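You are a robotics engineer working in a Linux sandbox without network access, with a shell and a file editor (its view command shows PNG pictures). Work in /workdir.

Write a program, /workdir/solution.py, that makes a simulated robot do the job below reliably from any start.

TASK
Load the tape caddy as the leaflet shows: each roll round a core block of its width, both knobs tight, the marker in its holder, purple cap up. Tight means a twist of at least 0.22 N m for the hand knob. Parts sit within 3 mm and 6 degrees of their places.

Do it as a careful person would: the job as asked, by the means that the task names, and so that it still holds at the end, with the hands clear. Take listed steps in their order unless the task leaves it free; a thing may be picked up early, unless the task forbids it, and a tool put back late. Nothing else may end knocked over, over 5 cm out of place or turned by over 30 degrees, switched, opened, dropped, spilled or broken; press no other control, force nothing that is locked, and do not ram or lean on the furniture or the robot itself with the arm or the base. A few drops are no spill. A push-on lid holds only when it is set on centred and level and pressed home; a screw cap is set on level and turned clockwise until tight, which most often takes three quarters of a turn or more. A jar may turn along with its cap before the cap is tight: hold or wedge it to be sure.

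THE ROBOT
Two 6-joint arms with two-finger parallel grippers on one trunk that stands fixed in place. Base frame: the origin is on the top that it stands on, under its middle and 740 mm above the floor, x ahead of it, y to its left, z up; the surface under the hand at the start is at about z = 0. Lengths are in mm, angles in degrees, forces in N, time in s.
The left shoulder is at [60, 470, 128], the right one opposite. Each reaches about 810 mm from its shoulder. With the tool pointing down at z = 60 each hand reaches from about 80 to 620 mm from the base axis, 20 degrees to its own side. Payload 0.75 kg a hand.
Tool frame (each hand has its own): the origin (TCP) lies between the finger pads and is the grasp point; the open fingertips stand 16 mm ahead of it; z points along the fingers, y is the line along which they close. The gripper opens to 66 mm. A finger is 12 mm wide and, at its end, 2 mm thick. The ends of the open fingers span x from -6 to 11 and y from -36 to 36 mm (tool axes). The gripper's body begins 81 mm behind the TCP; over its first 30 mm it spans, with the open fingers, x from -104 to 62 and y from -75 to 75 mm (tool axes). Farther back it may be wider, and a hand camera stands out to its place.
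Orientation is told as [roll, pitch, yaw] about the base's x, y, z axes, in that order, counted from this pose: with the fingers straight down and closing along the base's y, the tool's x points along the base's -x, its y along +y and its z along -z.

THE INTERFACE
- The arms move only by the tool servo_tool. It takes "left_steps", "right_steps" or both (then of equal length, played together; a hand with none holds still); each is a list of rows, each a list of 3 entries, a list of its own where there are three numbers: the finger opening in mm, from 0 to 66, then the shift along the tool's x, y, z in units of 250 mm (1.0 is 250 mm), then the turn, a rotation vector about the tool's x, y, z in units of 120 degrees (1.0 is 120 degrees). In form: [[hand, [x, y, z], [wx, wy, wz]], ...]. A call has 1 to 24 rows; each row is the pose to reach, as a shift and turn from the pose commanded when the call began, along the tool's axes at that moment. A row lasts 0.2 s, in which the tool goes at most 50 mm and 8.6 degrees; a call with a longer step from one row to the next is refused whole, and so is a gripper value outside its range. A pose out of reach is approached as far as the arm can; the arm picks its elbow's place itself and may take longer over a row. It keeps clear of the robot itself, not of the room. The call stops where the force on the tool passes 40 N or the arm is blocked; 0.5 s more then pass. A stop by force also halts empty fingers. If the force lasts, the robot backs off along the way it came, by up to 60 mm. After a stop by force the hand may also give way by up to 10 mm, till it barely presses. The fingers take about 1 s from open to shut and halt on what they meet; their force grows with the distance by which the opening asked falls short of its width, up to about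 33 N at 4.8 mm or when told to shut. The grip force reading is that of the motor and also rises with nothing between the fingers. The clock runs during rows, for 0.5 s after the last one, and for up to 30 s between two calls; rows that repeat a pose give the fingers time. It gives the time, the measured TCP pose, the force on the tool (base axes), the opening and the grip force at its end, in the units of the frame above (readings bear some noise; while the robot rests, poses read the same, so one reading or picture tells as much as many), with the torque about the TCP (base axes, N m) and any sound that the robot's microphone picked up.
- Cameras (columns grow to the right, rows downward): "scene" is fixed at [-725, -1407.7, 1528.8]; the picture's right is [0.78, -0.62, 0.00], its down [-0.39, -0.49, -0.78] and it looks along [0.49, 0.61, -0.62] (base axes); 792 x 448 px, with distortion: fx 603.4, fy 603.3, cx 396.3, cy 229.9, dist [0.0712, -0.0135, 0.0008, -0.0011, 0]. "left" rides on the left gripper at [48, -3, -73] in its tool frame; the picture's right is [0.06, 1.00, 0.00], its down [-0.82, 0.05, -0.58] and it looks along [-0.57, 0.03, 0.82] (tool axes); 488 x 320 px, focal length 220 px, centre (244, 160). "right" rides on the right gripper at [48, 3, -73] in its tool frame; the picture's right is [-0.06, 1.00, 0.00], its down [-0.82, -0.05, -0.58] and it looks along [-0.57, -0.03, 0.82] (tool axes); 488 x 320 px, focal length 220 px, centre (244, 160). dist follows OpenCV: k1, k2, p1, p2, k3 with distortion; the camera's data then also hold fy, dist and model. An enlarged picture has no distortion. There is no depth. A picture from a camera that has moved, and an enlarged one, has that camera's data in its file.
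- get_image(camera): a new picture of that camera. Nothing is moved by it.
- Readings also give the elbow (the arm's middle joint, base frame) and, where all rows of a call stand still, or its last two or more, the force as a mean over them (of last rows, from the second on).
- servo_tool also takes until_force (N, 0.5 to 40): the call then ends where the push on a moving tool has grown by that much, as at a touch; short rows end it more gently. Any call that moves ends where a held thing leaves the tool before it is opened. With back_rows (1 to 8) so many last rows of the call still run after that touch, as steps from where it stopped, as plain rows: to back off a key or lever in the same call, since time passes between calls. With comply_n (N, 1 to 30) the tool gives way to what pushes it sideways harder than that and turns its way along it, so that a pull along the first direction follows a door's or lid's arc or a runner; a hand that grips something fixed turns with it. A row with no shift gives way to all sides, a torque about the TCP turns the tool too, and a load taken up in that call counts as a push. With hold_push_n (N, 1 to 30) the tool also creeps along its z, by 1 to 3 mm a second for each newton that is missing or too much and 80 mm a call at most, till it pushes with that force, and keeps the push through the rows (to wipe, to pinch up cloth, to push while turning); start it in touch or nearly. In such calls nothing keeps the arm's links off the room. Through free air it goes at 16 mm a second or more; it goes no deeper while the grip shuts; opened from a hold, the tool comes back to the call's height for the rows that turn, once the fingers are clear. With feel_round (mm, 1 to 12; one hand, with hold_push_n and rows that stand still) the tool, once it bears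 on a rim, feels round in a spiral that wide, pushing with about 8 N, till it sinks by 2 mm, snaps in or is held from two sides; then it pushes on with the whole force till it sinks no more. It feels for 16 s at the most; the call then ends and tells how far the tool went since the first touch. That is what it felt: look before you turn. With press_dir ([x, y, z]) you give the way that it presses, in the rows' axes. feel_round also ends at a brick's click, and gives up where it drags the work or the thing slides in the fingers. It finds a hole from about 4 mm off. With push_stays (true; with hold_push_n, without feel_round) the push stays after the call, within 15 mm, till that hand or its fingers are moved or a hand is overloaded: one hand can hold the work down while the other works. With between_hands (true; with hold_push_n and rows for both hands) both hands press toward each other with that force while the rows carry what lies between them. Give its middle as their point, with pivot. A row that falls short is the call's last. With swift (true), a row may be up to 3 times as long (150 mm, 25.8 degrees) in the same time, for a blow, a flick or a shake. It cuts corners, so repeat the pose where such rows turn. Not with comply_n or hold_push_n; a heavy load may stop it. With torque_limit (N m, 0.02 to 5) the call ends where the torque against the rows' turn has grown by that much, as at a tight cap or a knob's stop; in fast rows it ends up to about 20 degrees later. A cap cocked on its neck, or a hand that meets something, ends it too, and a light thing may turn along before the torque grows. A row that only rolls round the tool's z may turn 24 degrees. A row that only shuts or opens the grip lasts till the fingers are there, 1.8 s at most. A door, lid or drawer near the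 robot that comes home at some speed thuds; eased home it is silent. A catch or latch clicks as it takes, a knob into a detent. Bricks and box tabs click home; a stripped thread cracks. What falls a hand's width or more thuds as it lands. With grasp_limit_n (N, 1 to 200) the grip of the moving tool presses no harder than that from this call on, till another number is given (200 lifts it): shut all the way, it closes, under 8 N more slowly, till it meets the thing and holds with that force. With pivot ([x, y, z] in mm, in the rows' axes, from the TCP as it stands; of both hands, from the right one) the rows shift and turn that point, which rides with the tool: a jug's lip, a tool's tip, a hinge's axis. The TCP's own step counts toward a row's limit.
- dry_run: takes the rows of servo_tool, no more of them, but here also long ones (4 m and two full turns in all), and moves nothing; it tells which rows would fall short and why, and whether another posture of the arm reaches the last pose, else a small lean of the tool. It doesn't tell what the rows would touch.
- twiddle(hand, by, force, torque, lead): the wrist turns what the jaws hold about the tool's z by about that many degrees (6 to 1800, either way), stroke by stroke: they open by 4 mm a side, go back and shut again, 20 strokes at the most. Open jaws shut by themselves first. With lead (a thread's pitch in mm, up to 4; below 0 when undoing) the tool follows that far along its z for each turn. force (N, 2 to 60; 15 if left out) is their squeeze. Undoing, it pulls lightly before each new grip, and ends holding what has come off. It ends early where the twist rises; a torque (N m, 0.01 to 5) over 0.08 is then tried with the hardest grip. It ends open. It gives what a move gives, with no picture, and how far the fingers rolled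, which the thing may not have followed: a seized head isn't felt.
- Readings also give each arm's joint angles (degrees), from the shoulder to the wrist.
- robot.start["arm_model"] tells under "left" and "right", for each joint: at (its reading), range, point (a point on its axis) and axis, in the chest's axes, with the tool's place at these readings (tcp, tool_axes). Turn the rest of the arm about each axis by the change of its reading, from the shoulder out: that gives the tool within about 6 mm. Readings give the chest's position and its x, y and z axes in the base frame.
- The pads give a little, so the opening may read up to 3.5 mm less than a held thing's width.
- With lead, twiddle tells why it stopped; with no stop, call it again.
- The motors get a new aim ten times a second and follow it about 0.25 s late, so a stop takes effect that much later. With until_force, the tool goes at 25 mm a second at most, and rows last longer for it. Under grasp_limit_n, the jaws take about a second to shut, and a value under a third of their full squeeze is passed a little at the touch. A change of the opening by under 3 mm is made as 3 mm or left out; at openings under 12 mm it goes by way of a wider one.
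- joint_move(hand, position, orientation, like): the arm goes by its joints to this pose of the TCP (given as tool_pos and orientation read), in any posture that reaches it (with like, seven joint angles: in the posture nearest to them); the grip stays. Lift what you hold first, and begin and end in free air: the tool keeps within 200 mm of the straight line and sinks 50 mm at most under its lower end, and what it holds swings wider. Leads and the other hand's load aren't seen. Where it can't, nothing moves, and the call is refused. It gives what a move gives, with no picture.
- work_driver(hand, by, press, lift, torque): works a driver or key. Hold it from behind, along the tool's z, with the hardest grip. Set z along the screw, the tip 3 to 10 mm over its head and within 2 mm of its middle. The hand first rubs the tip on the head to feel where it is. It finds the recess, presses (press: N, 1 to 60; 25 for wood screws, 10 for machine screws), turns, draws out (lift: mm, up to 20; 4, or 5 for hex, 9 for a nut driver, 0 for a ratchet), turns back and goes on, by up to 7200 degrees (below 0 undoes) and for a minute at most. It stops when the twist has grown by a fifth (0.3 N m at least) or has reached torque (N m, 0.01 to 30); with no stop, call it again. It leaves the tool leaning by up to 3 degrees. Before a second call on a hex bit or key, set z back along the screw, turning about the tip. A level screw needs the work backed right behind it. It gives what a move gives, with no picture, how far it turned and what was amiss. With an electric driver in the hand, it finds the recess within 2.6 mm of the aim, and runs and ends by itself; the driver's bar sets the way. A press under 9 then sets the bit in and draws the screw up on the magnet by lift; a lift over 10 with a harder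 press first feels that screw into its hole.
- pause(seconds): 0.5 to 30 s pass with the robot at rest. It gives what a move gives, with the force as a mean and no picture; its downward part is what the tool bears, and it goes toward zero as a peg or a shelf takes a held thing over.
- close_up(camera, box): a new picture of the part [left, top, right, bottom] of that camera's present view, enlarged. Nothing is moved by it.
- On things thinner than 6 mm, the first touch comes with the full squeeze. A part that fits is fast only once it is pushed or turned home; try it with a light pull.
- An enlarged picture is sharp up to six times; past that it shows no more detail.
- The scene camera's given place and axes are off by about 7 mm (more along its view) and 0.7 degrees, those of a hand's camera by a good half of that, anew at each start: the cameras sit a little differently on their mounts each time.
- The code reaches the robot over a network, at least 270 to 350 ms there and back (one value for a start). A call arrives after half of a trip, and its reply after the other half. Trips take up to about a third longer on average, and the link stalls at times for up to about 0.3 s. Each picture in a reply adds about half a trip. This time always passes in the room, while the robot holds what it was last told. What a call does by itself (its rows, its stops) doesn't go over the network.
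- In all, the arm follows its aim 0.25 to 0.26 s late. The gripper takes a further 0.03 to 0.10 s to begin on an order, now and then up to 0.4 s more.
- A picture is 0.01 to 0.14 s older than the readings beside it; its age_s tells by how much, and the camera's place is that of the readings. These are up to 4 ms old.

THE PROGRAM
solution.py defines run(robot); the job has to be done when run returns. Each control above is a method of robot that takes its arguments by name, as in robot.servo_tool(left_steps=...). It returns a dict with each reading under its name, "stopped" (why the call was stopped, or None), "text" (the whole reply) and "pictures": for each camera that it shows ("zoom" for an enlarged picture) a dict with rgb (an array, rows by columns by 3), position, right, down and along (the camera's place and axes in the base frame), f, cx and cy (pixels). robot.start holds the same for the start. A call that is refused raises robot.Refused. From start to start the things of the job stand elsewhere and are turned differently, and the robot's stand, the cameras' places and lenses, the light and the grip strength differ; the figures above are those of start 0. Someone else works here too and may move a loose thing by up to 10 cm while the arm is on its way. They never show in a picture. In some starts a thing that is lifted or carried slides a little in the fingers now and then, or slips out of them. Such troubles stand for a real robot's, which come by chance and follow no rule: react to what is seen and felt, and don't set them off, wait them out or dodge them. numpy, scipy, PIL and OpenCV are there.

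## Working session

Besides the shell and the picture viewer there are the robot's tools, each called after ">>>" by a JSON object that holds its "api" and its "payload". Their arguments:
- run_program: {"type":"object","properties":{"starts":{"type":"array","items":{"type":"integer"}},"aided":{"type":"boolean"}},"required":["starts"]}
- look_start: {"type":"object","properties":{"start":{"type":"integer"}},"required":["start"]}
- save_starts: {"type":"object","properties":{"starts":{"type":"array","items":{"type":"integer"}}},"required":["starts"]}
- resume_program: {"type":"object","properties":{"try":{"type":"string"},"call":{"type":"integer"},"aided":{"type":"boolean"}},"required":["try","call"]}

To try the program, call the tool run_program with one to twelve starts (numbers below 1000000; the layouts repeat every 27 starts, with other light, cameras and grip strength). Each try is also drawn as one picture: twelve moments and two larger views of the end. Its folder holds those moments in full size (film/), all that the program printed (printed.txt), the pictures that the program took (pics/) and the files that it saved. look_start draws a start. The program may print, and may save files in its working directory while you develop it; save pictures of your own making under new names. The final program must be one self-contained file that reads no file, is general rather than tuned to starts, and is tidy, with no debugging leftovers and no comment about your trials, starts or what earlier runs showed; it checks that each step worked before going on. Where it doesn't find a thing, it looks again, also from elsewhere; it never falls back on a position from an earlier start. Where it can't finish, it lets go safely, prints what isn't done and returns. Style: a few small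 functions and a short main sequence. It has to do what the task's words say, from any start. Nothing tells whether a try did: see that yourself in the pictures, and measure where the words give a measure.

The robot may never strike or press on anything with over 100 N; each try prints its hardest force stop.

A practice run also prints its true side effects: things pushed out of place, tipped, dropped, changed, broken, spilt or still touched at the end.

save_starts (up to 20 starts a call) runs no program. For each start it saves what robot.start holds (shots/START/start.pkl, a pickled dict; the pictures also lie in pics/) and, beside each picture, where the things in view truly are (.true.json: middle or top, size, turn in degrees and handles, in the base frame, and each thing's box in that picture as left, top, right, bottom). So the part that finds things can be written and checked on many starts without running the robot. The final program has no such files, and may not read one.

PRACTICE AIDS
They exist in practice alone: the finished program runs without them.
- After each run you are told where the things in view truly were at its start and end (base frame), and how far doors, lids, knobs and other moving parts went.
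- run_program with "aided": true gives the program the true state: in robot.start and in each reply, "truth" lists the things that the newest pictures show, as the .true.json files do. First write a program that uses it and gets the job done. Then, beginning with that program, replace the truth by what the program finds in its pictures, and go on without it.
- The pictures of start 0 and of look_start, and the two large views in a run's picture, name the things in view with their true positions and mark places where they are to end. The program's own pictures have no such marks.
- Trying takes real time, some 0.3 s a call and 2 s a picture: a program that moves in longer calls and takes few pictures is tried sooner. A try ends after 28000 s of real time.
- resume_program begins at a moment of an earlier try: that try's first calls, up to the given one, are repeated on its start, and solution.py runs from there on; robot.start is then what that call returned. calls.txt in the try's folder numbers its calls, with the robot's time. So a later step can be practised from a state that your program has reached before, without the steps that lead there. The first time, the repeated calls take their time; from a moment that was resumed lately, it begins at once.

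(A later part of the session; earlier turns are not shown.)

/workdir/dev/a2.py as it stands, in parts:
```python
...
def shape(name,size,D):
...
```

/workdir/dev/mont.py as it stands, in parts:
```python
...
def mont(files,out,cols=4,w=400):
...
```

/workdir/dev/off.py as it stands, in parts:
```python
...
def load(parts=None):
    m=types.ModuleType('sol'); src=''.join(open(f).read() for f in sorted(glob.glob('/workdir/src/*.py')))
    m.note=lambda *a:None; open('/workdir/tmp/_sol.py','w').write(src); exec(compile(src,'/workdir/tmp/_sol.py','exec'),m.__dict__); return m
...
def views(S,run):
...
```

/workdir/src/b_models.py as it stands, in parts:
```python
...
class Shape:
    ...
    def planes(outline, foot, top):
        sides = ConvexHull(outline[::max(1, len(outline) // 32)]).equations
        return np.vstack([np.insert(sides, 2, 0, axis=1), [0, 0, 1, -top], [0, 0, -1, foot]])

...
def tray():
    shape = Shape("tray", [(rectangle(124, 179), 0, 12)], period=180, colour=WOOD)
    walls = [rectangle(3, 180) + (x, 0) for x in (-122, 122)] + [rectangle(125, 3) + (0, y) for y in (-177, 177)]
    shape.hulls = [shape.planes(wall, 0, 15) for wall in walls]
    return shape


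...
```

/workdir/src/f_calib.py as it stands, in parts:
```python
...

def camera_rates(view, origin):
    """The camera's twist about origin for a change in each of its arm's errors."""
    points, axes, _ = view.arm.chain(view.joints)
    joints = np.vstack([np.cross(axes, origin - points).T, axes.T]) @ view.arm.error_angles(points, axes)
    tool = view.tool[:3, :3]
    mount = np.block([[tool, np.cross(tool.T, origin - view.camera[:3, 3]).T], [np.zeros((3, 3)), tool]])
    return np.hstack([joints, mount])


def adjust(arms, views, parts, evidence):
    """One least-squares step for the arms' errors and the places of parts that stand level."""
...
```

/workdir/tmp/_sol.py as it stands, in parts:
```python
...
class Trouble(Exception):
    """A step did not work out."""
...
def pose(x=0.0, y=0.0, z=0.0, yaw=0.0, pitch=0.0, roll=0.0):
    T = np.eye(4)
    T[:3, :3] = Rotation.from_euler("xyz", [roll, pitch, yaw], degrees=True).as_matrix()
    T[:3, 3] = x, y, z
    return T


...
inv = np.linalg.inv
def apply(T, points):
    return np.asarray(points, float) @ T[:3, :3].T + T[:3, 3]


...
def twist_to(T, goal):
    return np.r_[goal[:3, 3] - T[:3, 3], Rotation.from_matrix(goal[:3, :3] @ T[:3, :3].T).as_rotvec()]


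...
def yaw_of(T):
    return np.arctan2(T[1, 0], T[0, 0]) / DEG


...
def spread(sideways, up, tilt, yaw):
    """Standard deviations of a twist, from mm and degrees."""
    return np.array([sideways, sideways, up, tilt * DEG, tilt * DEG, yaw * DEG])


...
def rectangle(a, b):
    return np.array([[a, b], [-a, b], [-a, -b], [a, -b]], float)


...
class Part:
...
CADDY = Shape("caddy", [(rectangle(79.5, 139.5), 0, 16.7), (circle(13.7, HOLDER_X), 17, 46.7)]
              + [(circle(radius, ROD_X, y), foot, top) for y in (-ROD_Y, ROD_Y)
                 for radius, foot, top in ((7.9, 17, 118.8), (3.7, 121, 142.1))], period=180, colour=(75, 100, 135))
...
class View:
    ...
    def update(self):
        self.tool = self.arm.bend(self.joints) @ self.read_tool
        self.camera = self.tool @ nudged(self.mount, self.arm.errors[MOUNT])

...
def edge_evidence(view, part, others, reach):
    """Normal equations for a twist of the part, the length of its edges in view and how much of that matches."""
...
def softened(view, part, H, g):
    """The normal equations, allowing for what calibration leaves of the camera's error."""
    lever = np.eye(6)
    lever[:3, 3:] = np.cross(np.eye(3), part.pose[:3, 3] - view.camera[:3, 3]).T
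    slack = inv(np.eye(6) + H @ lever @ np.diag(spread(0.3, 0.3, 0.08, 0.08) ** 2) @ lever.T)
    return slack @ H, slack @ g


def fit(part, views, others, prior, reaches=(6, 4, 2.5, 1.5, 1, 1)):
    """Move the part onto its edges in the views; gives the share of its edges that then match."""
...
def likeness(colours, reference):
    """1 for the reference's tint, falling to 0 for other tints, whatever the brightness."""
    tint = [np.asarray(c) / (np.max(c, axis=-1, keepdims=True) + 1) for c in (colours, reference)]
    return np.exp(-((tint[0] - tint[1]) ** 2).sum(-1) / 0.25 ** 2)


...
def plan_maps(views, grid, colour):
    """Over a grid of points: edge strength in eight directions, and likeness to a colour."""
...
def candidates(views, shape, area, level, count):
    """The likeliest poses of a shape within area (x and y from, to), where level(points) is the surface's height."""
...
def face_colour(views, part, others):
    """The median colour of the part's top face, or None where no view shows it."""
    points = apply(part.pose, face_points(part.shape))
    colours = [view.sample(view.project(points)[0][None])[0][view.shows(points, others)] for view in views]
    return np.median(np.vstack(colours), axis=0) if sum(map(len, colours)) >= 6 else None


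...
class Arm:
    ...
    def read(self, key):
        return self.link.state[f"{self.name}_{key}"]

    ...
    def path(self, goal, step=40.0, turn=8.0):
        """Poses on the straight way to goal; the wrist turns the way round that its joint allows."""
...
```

```bash
cd /workdir && cat >> src/f_calib.py <<'EOF'


def refine(arms, views, parts, reaches):
    """Adjust the arms' errors and the parts' places to the edges in all views."""
    for reach in reaches:
        adjust(arms, views, parts, lambda view, part: softened(view, part, *edge_evidence(view, part, parts, reach)[:2]))


def caddy_as_seen(view):
    """The caddy's pose in the camera's frame, from this picture alone, or None."""
    tries = [Part(CADDY, T) for T in candidates([view], CADDY, CADDY_AREA, lambda grid: 0, 4)]
    matches = [fit(part, [view], [], spread(30, 20, 5, 8), (25, 18, 12, 8, 5, 3, 2, 1.5, 1)) for part in tries]
    return inv(view.camera) @ tries[np.argmax(matches)].pose if max(matches) > 0.7 else None


def calibrate(arms, views):
    """Find the caddy and the arms' errors together."""
    sights = {view: T for view in views if (T := caddy_as_seen(view)) is not None}
    if min(sum(view.arm is arm for view in sights) for arm in arms) < 3:
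        raise Trouble("the caddy was not found")
    seen = [view.camera @ T for view, T in sights.items()]
    caddy = Part(CADDY, pose(*np.median([T[:2, 3] for T in seen], axis=0), 0, np.median([yaw_of(T) for T in seen])))

    def evidence(view, part):
        miss, sigma = twist_to(part.pose, view.camera @ sights[view]), spread(1.5, 1.5, 0.7, 0.4)
        h = np.diag(sigma ** -2.0) / (1 + ((miss / sigma) ** 2).sum() / 20)
        return h, h @ miss

    for _ in range(8):
        adjust(arms, list(sights), [caddy], evidence)
    for view in views:
        view.update()
    refine(arms, views, [caddy], (6, 4, 2.5, 1.5, 1, 1))
    for arm in arms:
        arm.doubt = 2.0
    return caddy
EOF
sed -i 's/^def camera_rates/CADDY_AREA = (270, 510, -120, 120)\n\n\ndef camera_rates/' src/f_calib.py
cat > dev/c2.py <<'EOF'
import sys,time; sys.path.insert(0,'/workdir/dev')
from off import *
S=load()
for run in sys.argv[1:]:
    log,arms,V=views(S,run); ims=[]
    t0=time.time(); A=list(arms.values()); C=V[:8]+V[15:23]
    caddy=S.calibrate(A,C)
    print(run,caddy.pose[:3,3],S.yaw_of(caddy.pose),time.time()-t0)
    for a in A: print(a.name,a.errors[:8]/S.DEG,a.errors[8:11],a.errors[11:]/S.DEG)
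    for v in V: v.update()
    for v in C:
        p=S.Part(S.CADDY,caddy.pose); q=S.fit(p,[v],[],S.spread(3,3,1,1),(2,1.5,1,1))
        print('  ',v.arm.name,round(q,2),S.twist_to(caddy.pose,p.pose)/S.spread(1,1,1,1))
    pickle.dump(([a.errors for a in A],caddy.pose),open(run+'/cal.pkl','wb'))
EOF
python3 dev/c2.py runs/008_start7 runs/008_start10 runs/008_start12 runs/008_start2
```

```text
runs/008_start7 [386.8  -12.93   0.  ] 0.6872103534530056 4.077100038528442
left [-1.86 -0.27  0.05  3.53  2.22  0.12  0.28 -0.03] [ 3.96 -1.08  3.08] [ 0.3  -0.03  0.01]
right [ 0.59  0.24 -0.16 -1.18 -0.38 -0.35 -0.31 -0.01] [-4.72 -0.51  1.98] [-0.12 -0.19  0.01]
   right 0.94 [ 0.61  0.19 -0.9  -0.12  0.05 -0.2 ]
   right 0.85 [-0.44 -1.15  0.78 -0.07 -0.09 -0.1 ]
   right 0.88 [ 0.13 -0.25  0.11  0.08 -0.04 -0.06]
   right 0.87 [ 0.03 -0.04 -0.09 -0.11  0.05  0.03]
   right 0.9 [ 0.37  0.74  0.08  0.09  0.02 -0.06]
   right 0.86 [ 0.04  0.19  0.25  0.06 -0.   -0.11]
   right 0.93 [ 1.14 -0.17 -0.76  0.22  0.12 -0.05]
   right 0.9 [ 0.24  0.26 -0.48  0.03  0.05 -0.08]
   left 0.89 [-0.1  -0.16 -0.29  0.04 -0.08 -0.15]
   left 0.89 [-0.21 -0.5  -0.45 -0.09  0.02 -0.25]
   left 0.89 [0.04 0.07 0.33 0.32 0.07 0.03]
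   left 0.88 [ 0.54 -0.33  0.33  0.13 -0.23  0.06]
   left 0.9 [ 0.16  0.58  0.27  0.2  -0.05  0.15]
   left 0.92 [-0.39  0.03  0.12 -0.4   0.07  0.13]
   left 0.92 [-0.01  0.13 -0.19  0.1  -0.01 -0.01]
   left 0.92 [ 0.07 -0.36  0.54 -0.07  0.03 -0.06]
runs/008_start10 [394.75 -10.64   0.  ] 1.6690564690789675 3.991215705871582
left [-0.27  0.54 -0.44 -0.44  1.12 -1.64  0.1  -0.02] [-3.44 -1.03 -0.01] [-0.76 -0.21  0.07]
right [ 0.21 -0.25  0.32  0.   -1.07  2.38  0.24  0.01] [-4.18 -5.68  4.31] [-0.06  0.08  0.16]
   right 0.93 [ 0.39 -0.2   0.44 -0.09 -0.04 -0.09]
   right 0.86 [ 0.3   0.36 -0.15  0.05  0.02 -0.11]
   right 0.9 [ 0.19 -0.27 -0.05 -0.03 -0.15  0.02]
   right 0.9 [-0.2   0.14 -0.15  0.08  0.05  0.05]
   right 0.9 [ 0.15 -0.55 -0.17  0.03 -0.06  0.03]
   right 0.91 [-0.69  0.24  0.28 -0.    0.09 -0.08]
   right 0.94 [-0.19  0.08  0.08  0.08  0.03  0.03]
   right 0.92 [-0.07 -0.14  0.3  -0.09 -0.   -0.1 ]
   left 0.85 [ 0.57 -0.65 -0.16 -0.2   0.07 -0.12]
   left 0.84 [-0.07 -0.18  0.49  0.05  0.08  0.01]
   left 0.84 [ 0.05 -0.79 -0.32  0.08  0.12  0.02]
   left 0.85 [0.3  0.7  0.27 0.05 0.08 0.13]
   left 0.87 [ 0.09  0.46 -0.11  0.09 -0.11  0.08]
   left 0.85 [-0.44  0.27  0.18 -0.38 -0.09  0.  ]
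   left 0.88 [-0.55  0.09  0.15  0.04  0.21 -0.08]
   left 0.84 [ 0.15 -0.27 -0.1  -0.12 -0.06 -0.29]
runs/008_start12 [384.36 -16.81   0.  ] -0.987009541328712 4.044595718383789
left [ 1.05  0.44 -0.31 -1.96 -0.33  4.01 -0.04 -0.02] [ 4.98  0.33 -0.66] [-0.15 -0.3  -0.16]
right [-0.46 -1.67  1.15  0.71 -0.57 -1.16  0.66  0.02] [0.43 2.17 3.06] [ 0.08  0.29 -0.09]
   right 0.78 [-0.52 -0.56  0.62 -0.13 -0.82 -0.42]
   right 0.84 [ 0.04  0.28 -0.97  0.01  0.21  0.03]
   right 0.88 [-0.17 -0.99  0.3   0.02  0.03  0.06]
   right 0.89 [ 0.28 -0.5   0.03  0.08 -0.13 -0.03]
   right 0.89 [-0.42  0.87  0.22  0.05  0.06 -0.01]
   right 0.87 [ 0.62  0.71  0.46 -0.05  0.42  0.04]
   right 0.69 [ 0.37  1.46 -0.26 -0.22 -1.14  0.03]
   right 0.93 [ 0.81 -0.5  -0.86 -0.1   0.69  0.16]
   left 0.85 [ 0.19  0.12  0.07  0.11  0.12 -0.06]
   left 0.85 [-0.43  0.19  0.51  0.05  0.13  0.03]
   left 0.87 [ 0.02 -0.21 -0.13  0.13  0.11 -0.07]
   left 0.81 [ 0.35 -0.17  0.51  0.08 -0.31 -0.01]
   left 0.86 [-0.02  0.38  0.38  0.09 -0.03  0.07]
   left 0.91 [-0.63  0.36  0.23 -0.33 -0.01 -0.04]
   left 0.89 [ 0.24 -0.1  -0.28  0.01  0.11 -0.06]
   left 0.87 [-0.07 -0.28  0.27 -0.19  0.07 -0.34]
runs/008_start2 [387.47 -14.45   0.  ] -0.43800841220656145 4.294145822525024
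left [-0.78  0.13 -0.05  2.97  0.57 -6.16  0.11 -0.  ] [-0.81 -0.74  4.53] [-0.12 -0.48  0.26]
right [-0.88 -0.42  0.52  0.54  1.83 -1.78  0.37 -0.01] [ 0.01 -1.57  3.2 ] [-0.02  0.27 -0.05]
   right 0.9 [ 0.18 -0.24  0.35 -0.13  0.   -0.13]
   right 0.82 [-0.01  0.89 -0.53  0.08  0.13 -0.01]
   right 0.87 [-0.01 -0.47  0.19  0.01 -0.08  0.01]
   right 0.86 [ 0.03  0.62  0.   -0.11  0.03  0.05]
   right 0.89 [-0.01 -0.3  -0.17 -0.03 -0.08  0.02]
   right 0.86 [-0.21 -0.01 -0.01 -0.05 -0.09 -0.01]
   right 0.89 [ 0.03 -0.27 -0.21  0.08 -0.01 -0.02]
   right 0.89 [ 0.11  0.43 -0.01  0.1  -0.09  0.08]
   left 0.89 [-0.29  0.62  0.86  0.35  0.21 -0.02]
   left 0.84 [-0.26 -0.36  0.34  0.03  0.15  0.02]
   left 0.86 [ 0.13 -1.17 -0.72  0.05  0.07 -0.03]
   left 0.87 [0.34 0.71 0.08 0.13 0.09 0.09]
   left 0.89 [ 0.4   0.15 -0.25  0.1  -0.13  0.14]
   left 0.88 [-0.42  0.33  0.02 -0.26 -0.11  0.03]
   left 0.89 [-0.3  -0.    0.06 -0.09  0.09 -0.13]
   left 0.88 [ 0.08 -0.3   0.18 -0.18 -0.   -0.14]
```

```bash
cd /workdir && cat > dev/c3.py <<'EOF'
import sys,time; sys.path.insert(0,'/workdir/dev')
from off import *
S=load()
def truths(log):
    tr={}
    for n,k,r in log:
        for t in r.get('truth') or []: tr.setdefault(t['name'],t)
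    return tr
if __name__=='__main__':
  for run in sys.argv[1:]:
    log,arms,V=views(S,run); A=list(arms.values())
    E,cp=pickle.load(open(run+'/cal.pkl','rb'))
    for a,e in zip(A,E): a.errors=e; a.doubt=2.
    for v in V: v.update()
    caddy=S.Part(S.CADDY,cp)
    tr=truths(log)
    for k,t in tr.items(): print('   ',k,t['centre'],t['yaw'],t['size'])
    parts=[caddy]; trays=[]
    for a in A:
        W=[v for v in V if v.arm is a]
        area=(250,500)+((200,400) if a.side>0 else (-400,-200))
        t0=time.time(); res=[]
        for T in S.candidates(W,S.TRAY,area,lambda g:0,3):
            p=S.Part(S.TRAY,T); q=S.fit(p,W,[caddy],S.spread(10,.01,.01,5),(10,6,4,2.5,1.5,1)); res.append((q,p))
            print('tray',T[:3,3],S.yaw_of(T),p.pose[:3,3],round(S.yaw_of(p.pose),1),round(q,2),round(time.time()-t0,2))
        trays.append(max(res,key=lambda r:r[0])[1])
    def level(g):
        z=np.zeros(g.shape[:-1])
        for t in trays: z[(np.abs(S.apply(S.inv(t.pose),g)[...,:2])<[124,179]).all(-1)]=6
        return z
    for sh,n in [(s,1) for s in S.ROLLS]+[(S.THICK,3),(S.THIN,2),(S.YOKE,1),(S.KNOB,2),(S.MARKER,1)]:
        side=1 if sh in S.ROLLS else -1
        W=[v for v in V if v.arm.side==side]
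        area=(80,620)+((100,560) if side>0 else (-560,-100))
        t0=time.time()
        for T in S.candidates(W,sh,area,level,n+3):
            p=S.Part(sh,T); q=S.fit(p,W,parts+trays,S.spread(5,.01,.01,10),(5,3,2,1.5,1)); c=S.face_colour(W,p,[])
            print(sh.name,T[:3,3],round(S.yaw_of(T)),p.pose[:3,3],round(S.yaw_of(p.pose),1),'q',round(q,2),c,None if c is None else round(float(S.likeness(c,sh.colour)),2),round(time.time()-t0,2))
EOF
python3 dev/c3.py runs/008_start2
```

```text
    caddy base [390.0, -11.0, 72.0] -90.0 [280.0, 160.0, 143.0]
    thick core block [141.0, -246.0, 25.0] 66.0 [74.0, 34.0, 50.0]
    blue court tape [256.0, 245.0, 31.0] -93.0 [102.0, 102.0, 50.0]
    thin core block [446.0, -235.0, 19.0] -90.0 [74.0, 34.0, 25.0]
    green court tape [319.0, 361.0, 19.0] -93.0 [104.0, 104.0, 25.0]
    red court tape [452.0, 354.0, 31.0] -93.0 [98.0, 98.0, 50.0]
    orange court tape [486.0, 232.0, 31.0] -93.0 [100.0, 100.0, 50.0]
    yellow court tape [371.0, 239.0, 19.0] -93.0 [102.0, 102.0, 25.0]
    carrying yoke [311.0, -327.0, 13.0] 177.0 [194.0, 32.0, 14.0]
    chalk marker [508.0, -380.0, 65.0] -90.0 [20.0, 20.0, 118.0]
    hand knob [213.0, -446.0, 11.0] -47.0 [34.0, 34.0, 21.0]
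    parts tray [378.0, -300.0, 13.0] -90.0 [250.0, 360.0, 26.0]
tray [450. 380.   0.] 121.56192570648429 [450. 380.   0.] 121.6 0.0 0.18
tray [374. 308.   0.] 89.98739954895592 [374. 308.   0.] 90.0 0.0 0.26
tray [386. 396.   0.] 23.680894618146294 [386. 396.   0.] 23.7 0.0 0.33
tray [ 374. -292.    0.] 89.98739954895592 [ 374. -292.    0.] 90.0 0.0 0.19
tray [ 374. -312.    0.] 89.98739954895592 [ 374. -312.    0.] 90.0 0.0 0.26
tray [ 362. -272.    0.] 178.39607279003542 [ 362. -272.    0.] 178.4 0.0 0.34
blue tape [256. 244.   0.] 0 [255.11 242.67   0.  ] -2.0 q 0.51 [ 70.42  98.77 154.97] 0.73 0.88
blue tape [450. 352.   6.] 0 [451.88 351.91   6.  ] 2.1 q 0.68 [163.22  60.67  45.76] 0.0 1.02
blue tape [488. 228.   0.] 0 [488.13 228.53   0.  ] 10.7 q 0.6 [208.63 107.25  35.7 ] 0.0 1.18
blue tape [358. 242.   6.] 0 [356.69 241.91   6.  ] 0.6 q 0.3 [142.74 116.17  50.15] 0.0 1.33
green tape [318. 358.   6.] 0 [318.72 358.82   6.  ] -0.3 q 0.96 [ 56.11 128.25  67.36] 0.82 0.83
green tape [370. 236.   6.] 0 [370.38 235.32   6.  ] 0.1 q 0.64 [210.75 168.16  37.32] 0.0 0.97
green tape [464. 352.   6.] 0 [464.41 352.31   6.  ] -1.1 q 0.39 [154.89  66.06  48.04] 0.0 1.1
green tape [254. 244.   0.] 0 [253.86 243.4   -0.  ] -6.2 q 0.32 [67.05 69.73 99.22] 0.0 1.26
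red tape [452. 350.   6.] 0 [450.97 351.37   6.  ] 0.9 q 0.95 [165.98  61.19  46.93] 0.95 0.77
red tape [488. 228.   0.] 0 [487.83 228.73   0.  ] -6.3 q 0.6 [206.87 108.72  38.76] 0.45 0.92
red tape [254. 242.   0.] 0 [254.72 242.23   0.  ] 3.2 q 0.48 [ 77.53 103.81 151.19] 0.0 1.08
red tape [356. 240.   6.] 0 [355.61 239.53   6.  ] 1.4 q 0.29 [153.04 122.18  50.74] 0.02 1.22
orange tape [488. 230.   0.] 0 [487.66 228.89   0.  ] 3.3 q 0.61 [208.64 107.99  36.58] 0.99 0.85
orange tape [452. 352.   6.] 0 [451.78 351.53   6.  ] -2.1 q 0.83 [164.05  60.63  45.48] 0.54 0.97
orange tape [256. 244.   0.] 0 [255.08 242.73   0.  ] 1.5 q 0.5 [ 74.2  101.28 153.55] 0.0 1.12
orange tape [358. 240.   6.] 0 [357.47 239.8    6.  ] 2.6 q 0.3 [151.85 122.7   50.07] 0.17 1.26
yellow tape [370. 236.   6.] 0 [369.69 235.5    6.  ] 0.7 q 0.71 [211.76 168.68  37.43] 0.97 0.81
yellow tape [318. 358.   6.] 0 [318.46 358.53   6.  ] 2.9 q 0.85 [ 56.53 127.9   66.9 ] 0.0 0.93
yellow tape [462. 356.   6.] 0 [462.74 356.4    6.  ] -4.1 q 0.41 [148.92  62.51  47.3 ] 0.05 1.05
yellow tape [368. 256.   6.] 0 [367.5  255.97   6.  ] 2.9 q 0.31 [131.2  101.1   51.06] 0.36 1.18
thick core block [ 306. -238.    6.] 89 [ 305.82 -238.29    6.  ] 89.8 q 0.87 [217.42 175.47 115.27] 0.96 0.9
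thick core block [ 512. -240.    6.] 89 [ 510.35 -239.64    6.  ] 89.5 q 0.84 [202.05 162.65 105.95] 0.97 1.01
thick core block [ 136. -248.    0.] 66 [ 136.81 -248.6     0.  ] 65.5 q 0.95 [215.89 175.63 115.58] 0.95 1.1
thick core block [ 368. -246.    6.] 89 [ 368.06 -246.65    6.  ] 90.5 q 0.34 [169.52 135.11  87.86] 0.98 1.24
thick core block [ 428. -244.    6.] 89 [ 428.31 -242.84    6.  ] 90.1 q 0.37 [187.88 151.62  98.08] 0.97 1.35
thick core block [ 478. -236.    6.] 85 [ 477.03 -238.65    6.  ] 89.7 q 0.41 [134.8  100.33  58.42] 0.93 1.46
thin core block [ 374. -238.    6.] 89 [ 373.57 -238.95    6.  ] 89.5 q 0.78 [203.32 164.01 105.45] 0.97 0.86
thin core block [ 442. -240.    6.] 89 [ 442.   -239.55    6.  ] 89.2 q 0.76 [207.63 167.27 108.81] 0.97 0.96
thin core block [ 114. -240.    0.] 66 [ 115.18 -240.54    0.  ] 65.2 q 0.3 [219.58 178.98 121.62] 0.92 1.04
thin core block [ 406. -238.    6.] 89 [ 407.68 -237.4     6.  ] 89.5 q 0.42 [120.36  93.44  60.01] 1.0 1.14
thin core block [ 140. -248.    0.] 75 [ 139.8  -248.36   -0.  ] 71.8 q 0.37 [201.17 162.34 106.98] 0.96 1.23
yoke [ 306. -330.    6.] 177 [ 305.69 -330.43    6.  ] 176.5 q 0.78 [78.46 76.87 74.29] 0.95 1.09
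yoke [ 286. -330.    6.] 175 [ 289.56 -329.45    6.  ] 176.5 q 0.62 [80.33 78.34 75.19] 0.93 1.22
yoke [ 332. -332.    6.] 175 [ 332.07 -332.      6.  ] 176.6 q 0.58 [73.86 72.7  69.13] 0.93 1.35
yoke [ 266. -328.    6.] 177 [ 264.86 -327.61    6.  ] 176.5 q 0.55 [83.82 81.77 77.45] 0.91 1.47
hand knob [ 208. -448.    0.] 0 [ 207.62 -448.      0.  ] -1.8 q 0.88 [208.97  93.1   83.22] 0.81 0.73
hand knob [ 150. -378.    0.] 0 [ 149.84 -377.1     0.  ] -9.6 q 0.88 [200.96  87.19  78.67] 0.85 0.82
hand knob [ 386. -336.    6.] 0 [ 386.4  -335.77    6.  ] 1.7 q 0.33 [66.23 61.63 56.74] 0.0 0.91
hand knob [ 224. -324.    6.] 0 [ 222.58 -323.71    6.  ] -2.8 q 0.24 [85.21 82.24 76.15] 0.0 1.0
hand knob [ 446. -218.    6.] 0 [ 445.2  -217.74    6.  ] -2.2 q 0.33 [206.32 165.87 107.4 ] 0.02 1.09
marker [ 502. -386.    6.] 0 [ 503.28 -385.53    6.  ] 3.2 q 0.54 [119.23  82.56 148.07] 0.66 0.76
marker [ 278. -542.    0.] 0 [ 278.95 -540.09    0.  ] -0.2 q 0.07 [176.57 132.34  82.18] 0.0 0.85
marker [ 588. -462.    0.] 0 [ 586.56 -463.34   -0.  ] 0.0 q 0.07 [105.65 103.3   93.24] 0.0 0.94
marker [ 216. -540.    0.] 0 [ 215.51 -540.22   -0.  ] -0.1 q 0.07 [150.54 144.58 124.86] 0.0 1.03
```

```bash
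cd /workdir && python3 - <<'EOF'
import cv2,glob,numpy as np
a=cv2.imread('runs/008_start2/pics/038_right.png'); b=cv2.imread('runs/008_start2/pics/034_right.png')
c=cv2.imread('runs/008_start2/pics/078_left.png') if glob.glob('runs/008_start2/pics/078_left.png') else cv2.imread('runs/008_start2/pics/080_left.png')
d=cv2.imread('runs/008_start2/pics/073_left.png')
f=lambda i:cv2.resize(i,None,fx=2,fy=2,interpolation=cv2.INTER_CUBIC)
cv2.imwrite('tmp/m.png',np.vstack([np.hstack([f(a),f(b)]),np.hstack([f(c),f(d)])]))
EOF
python3 - <<'EOF'
import json,glob
for s in range(14):
    d={}
    for f in glob.glob(f'/workdir/shots/{s}/pics/*.true.json'):
        j=json.load(open(f)); 
        for t in (j if isinstance(j,list) else j.get('things',j)):
            if 'tray' in t['name']: d[tuple(t['centre'])]=(t['name'],t['size'],t['yaw'])
    print(s,d)
EOF
```

```text
0 {(378.0, -300.0, 13.0): ('parts tray', [250.0, 360.0, 26.0], -90.0), (378.0, 300.0, 8.0): ('parts tray', [250.0, 360.0, 15.0], -90.0)}
1 {(378.0, 300.0, 8.0): ('parts tray', [250.0, 360.0, 15.0], -90.0)}
2 {(378.0, -300.0, 13.0): ('parts tray', [250.0, 360.0, 26.0], -90.0)}
3 {(378.0, -300.0, 13.0): ('parts tray', [250.0, 360.0, 26.0], -90.0), (369.0, 294.0, 8.0): ('parts tray', [250.0, 360.0, 15.0], -91.0)}
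4 {(378.0, 300.0, 8.0): ('parts tray', [250.0, 360.0, 15.0], -90.0)}
5 {(378.0, -300.0, 13.0): ('parts tray', [250.0, 360.0, 26.0], -90.0)}
6 {(378.0, -300.0, 13.0): ('parts tray', [250.0, 360.0, 26.0], -90.0), (350.0, 300.0, 8.0): ('parts tray', [250.0, 360.0, 15.0], -92.0)}
7 {(378.0, -300.0, 13.0): ('parts tray', [250.0, 360.0, 26.0], -90.0)}
8 {(378.0, -300.0, 13.0): ('parts tray', [250.0, 360.0, 26.0], -90.0)}
9 {(378.0, -300.0, 13.0): ('parts tray', [250.0, 360.0, 26.0], -90.0)}
10 {(378.0, -300.0, 13.0): ('parts tray', [250.0, 360.0, 26.0], -90.0), (381.0, 298.0, 8.0): ('parts tray', [250.0, 360.0, 15.0], -91.0)}
11 {(378.0, -300.0, 13.0): ('parts tray', [250.0, 360.0, 26.0], -90.0)}
12 {(378.0, -300.0, 13.0): ('parts tray', [250.0, 360.0, 26.0], -90.0), (376.0, 307.0, 8.0): ('parts tray', [250.0, 360.0, 15.0], -85.0)}
13 {(378.0, -300.0, 13.0): ('parts tray', [250.0, 360.0, 26.0], -90.0)}
```

View /workdir/tmp/m.png

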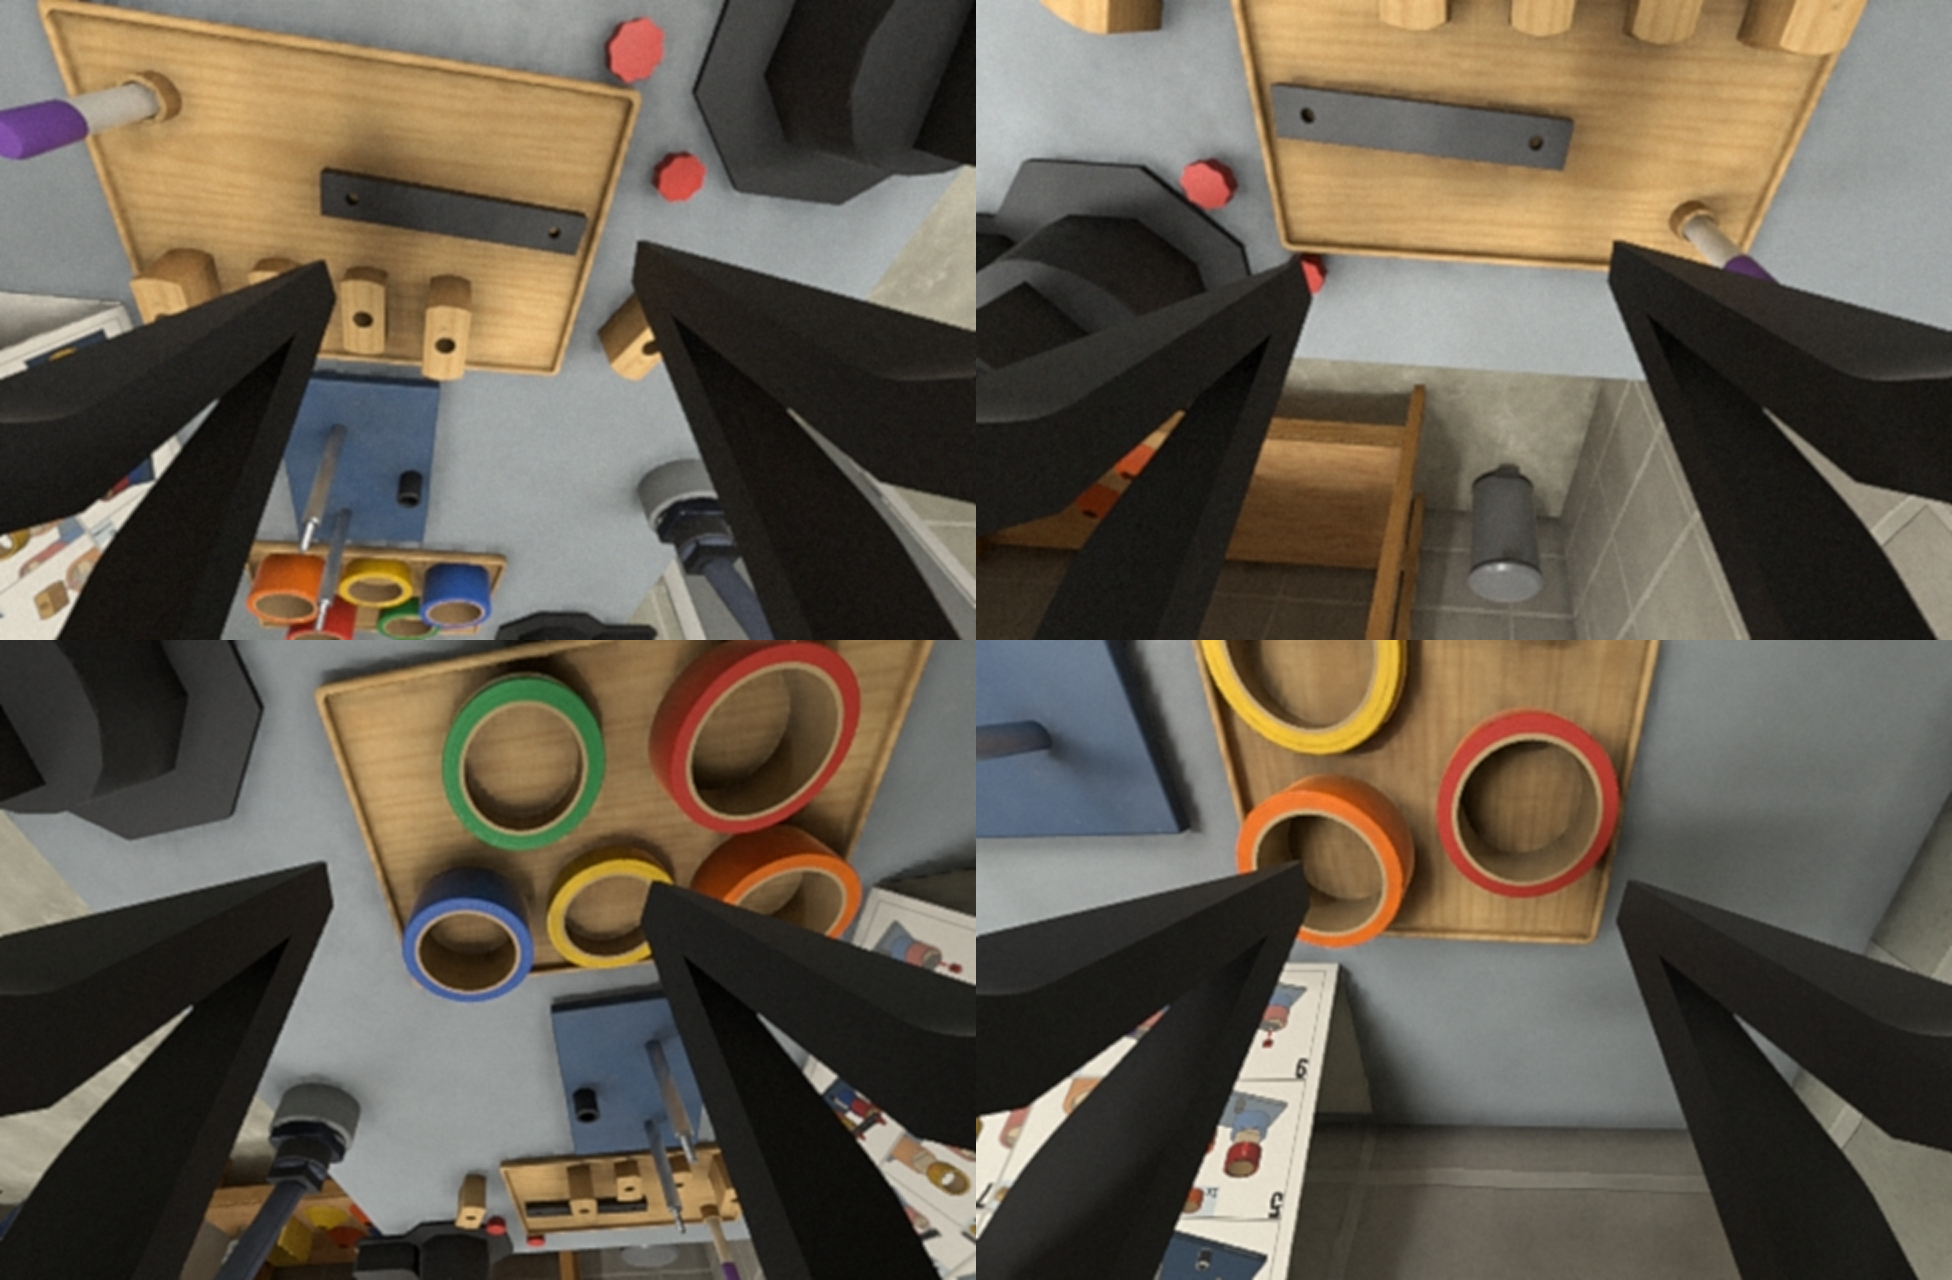

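```bash
cd /workdir && python3 - <<'EOF'
import re
s=open('src/b_models.py').read()
s=s.replace('[(rectangle(124, 179), 0, 12)]','[(rectangle(124, 179), 0, 14)]').replace('shape.planes(wall, 0, 15)','shape.planes(wall, 0, 14.5)')
open('src/b_models.py','w').write(s)
EOF
cat > dev/c4.py <<'EOF'
import sys,time; sys.path.insert(0,'/workdir/dev')
from off import *
S=load(); run=sys.argv[1]
log,arms,V=views(S,run); A=list(arms.values())
E,cp=pickle.load(open(run+'/cal.pkl','rb'))
for a,e in zip(A,E): a.errors=e; a.doubt=2.
for v in V: v.update()
ims=[]
for side,z,col,cell in((1,14,S.WOOD,4),(-1,14,S.WOOD,4),(-1,56,S.WOOD,2),(-1,31,S.WOOD,2)):
    W=[v for v in V if v.arm.side==side]
    g=np.stack(np.meshgrid(np.arange(60,640,cell),side*np.arange(60,600,cell),[float(z)],indexing='ij'),-1)[:,:,0]
    m=S.plan_maps(W,g,col)
    for k in(m[0]*.5+.5,m[4]*.5+.5,m[8]): ims.append(cv2.cvtColor(np.clip(k*255,0,255).astype(np.uint8),cv2.COLOR_GRAY2BGR))
mont(ims,'tmp/m.png',6,300)
EOF
python3 dev/c4.py runs/008_start2
```

```text
(no output)
```

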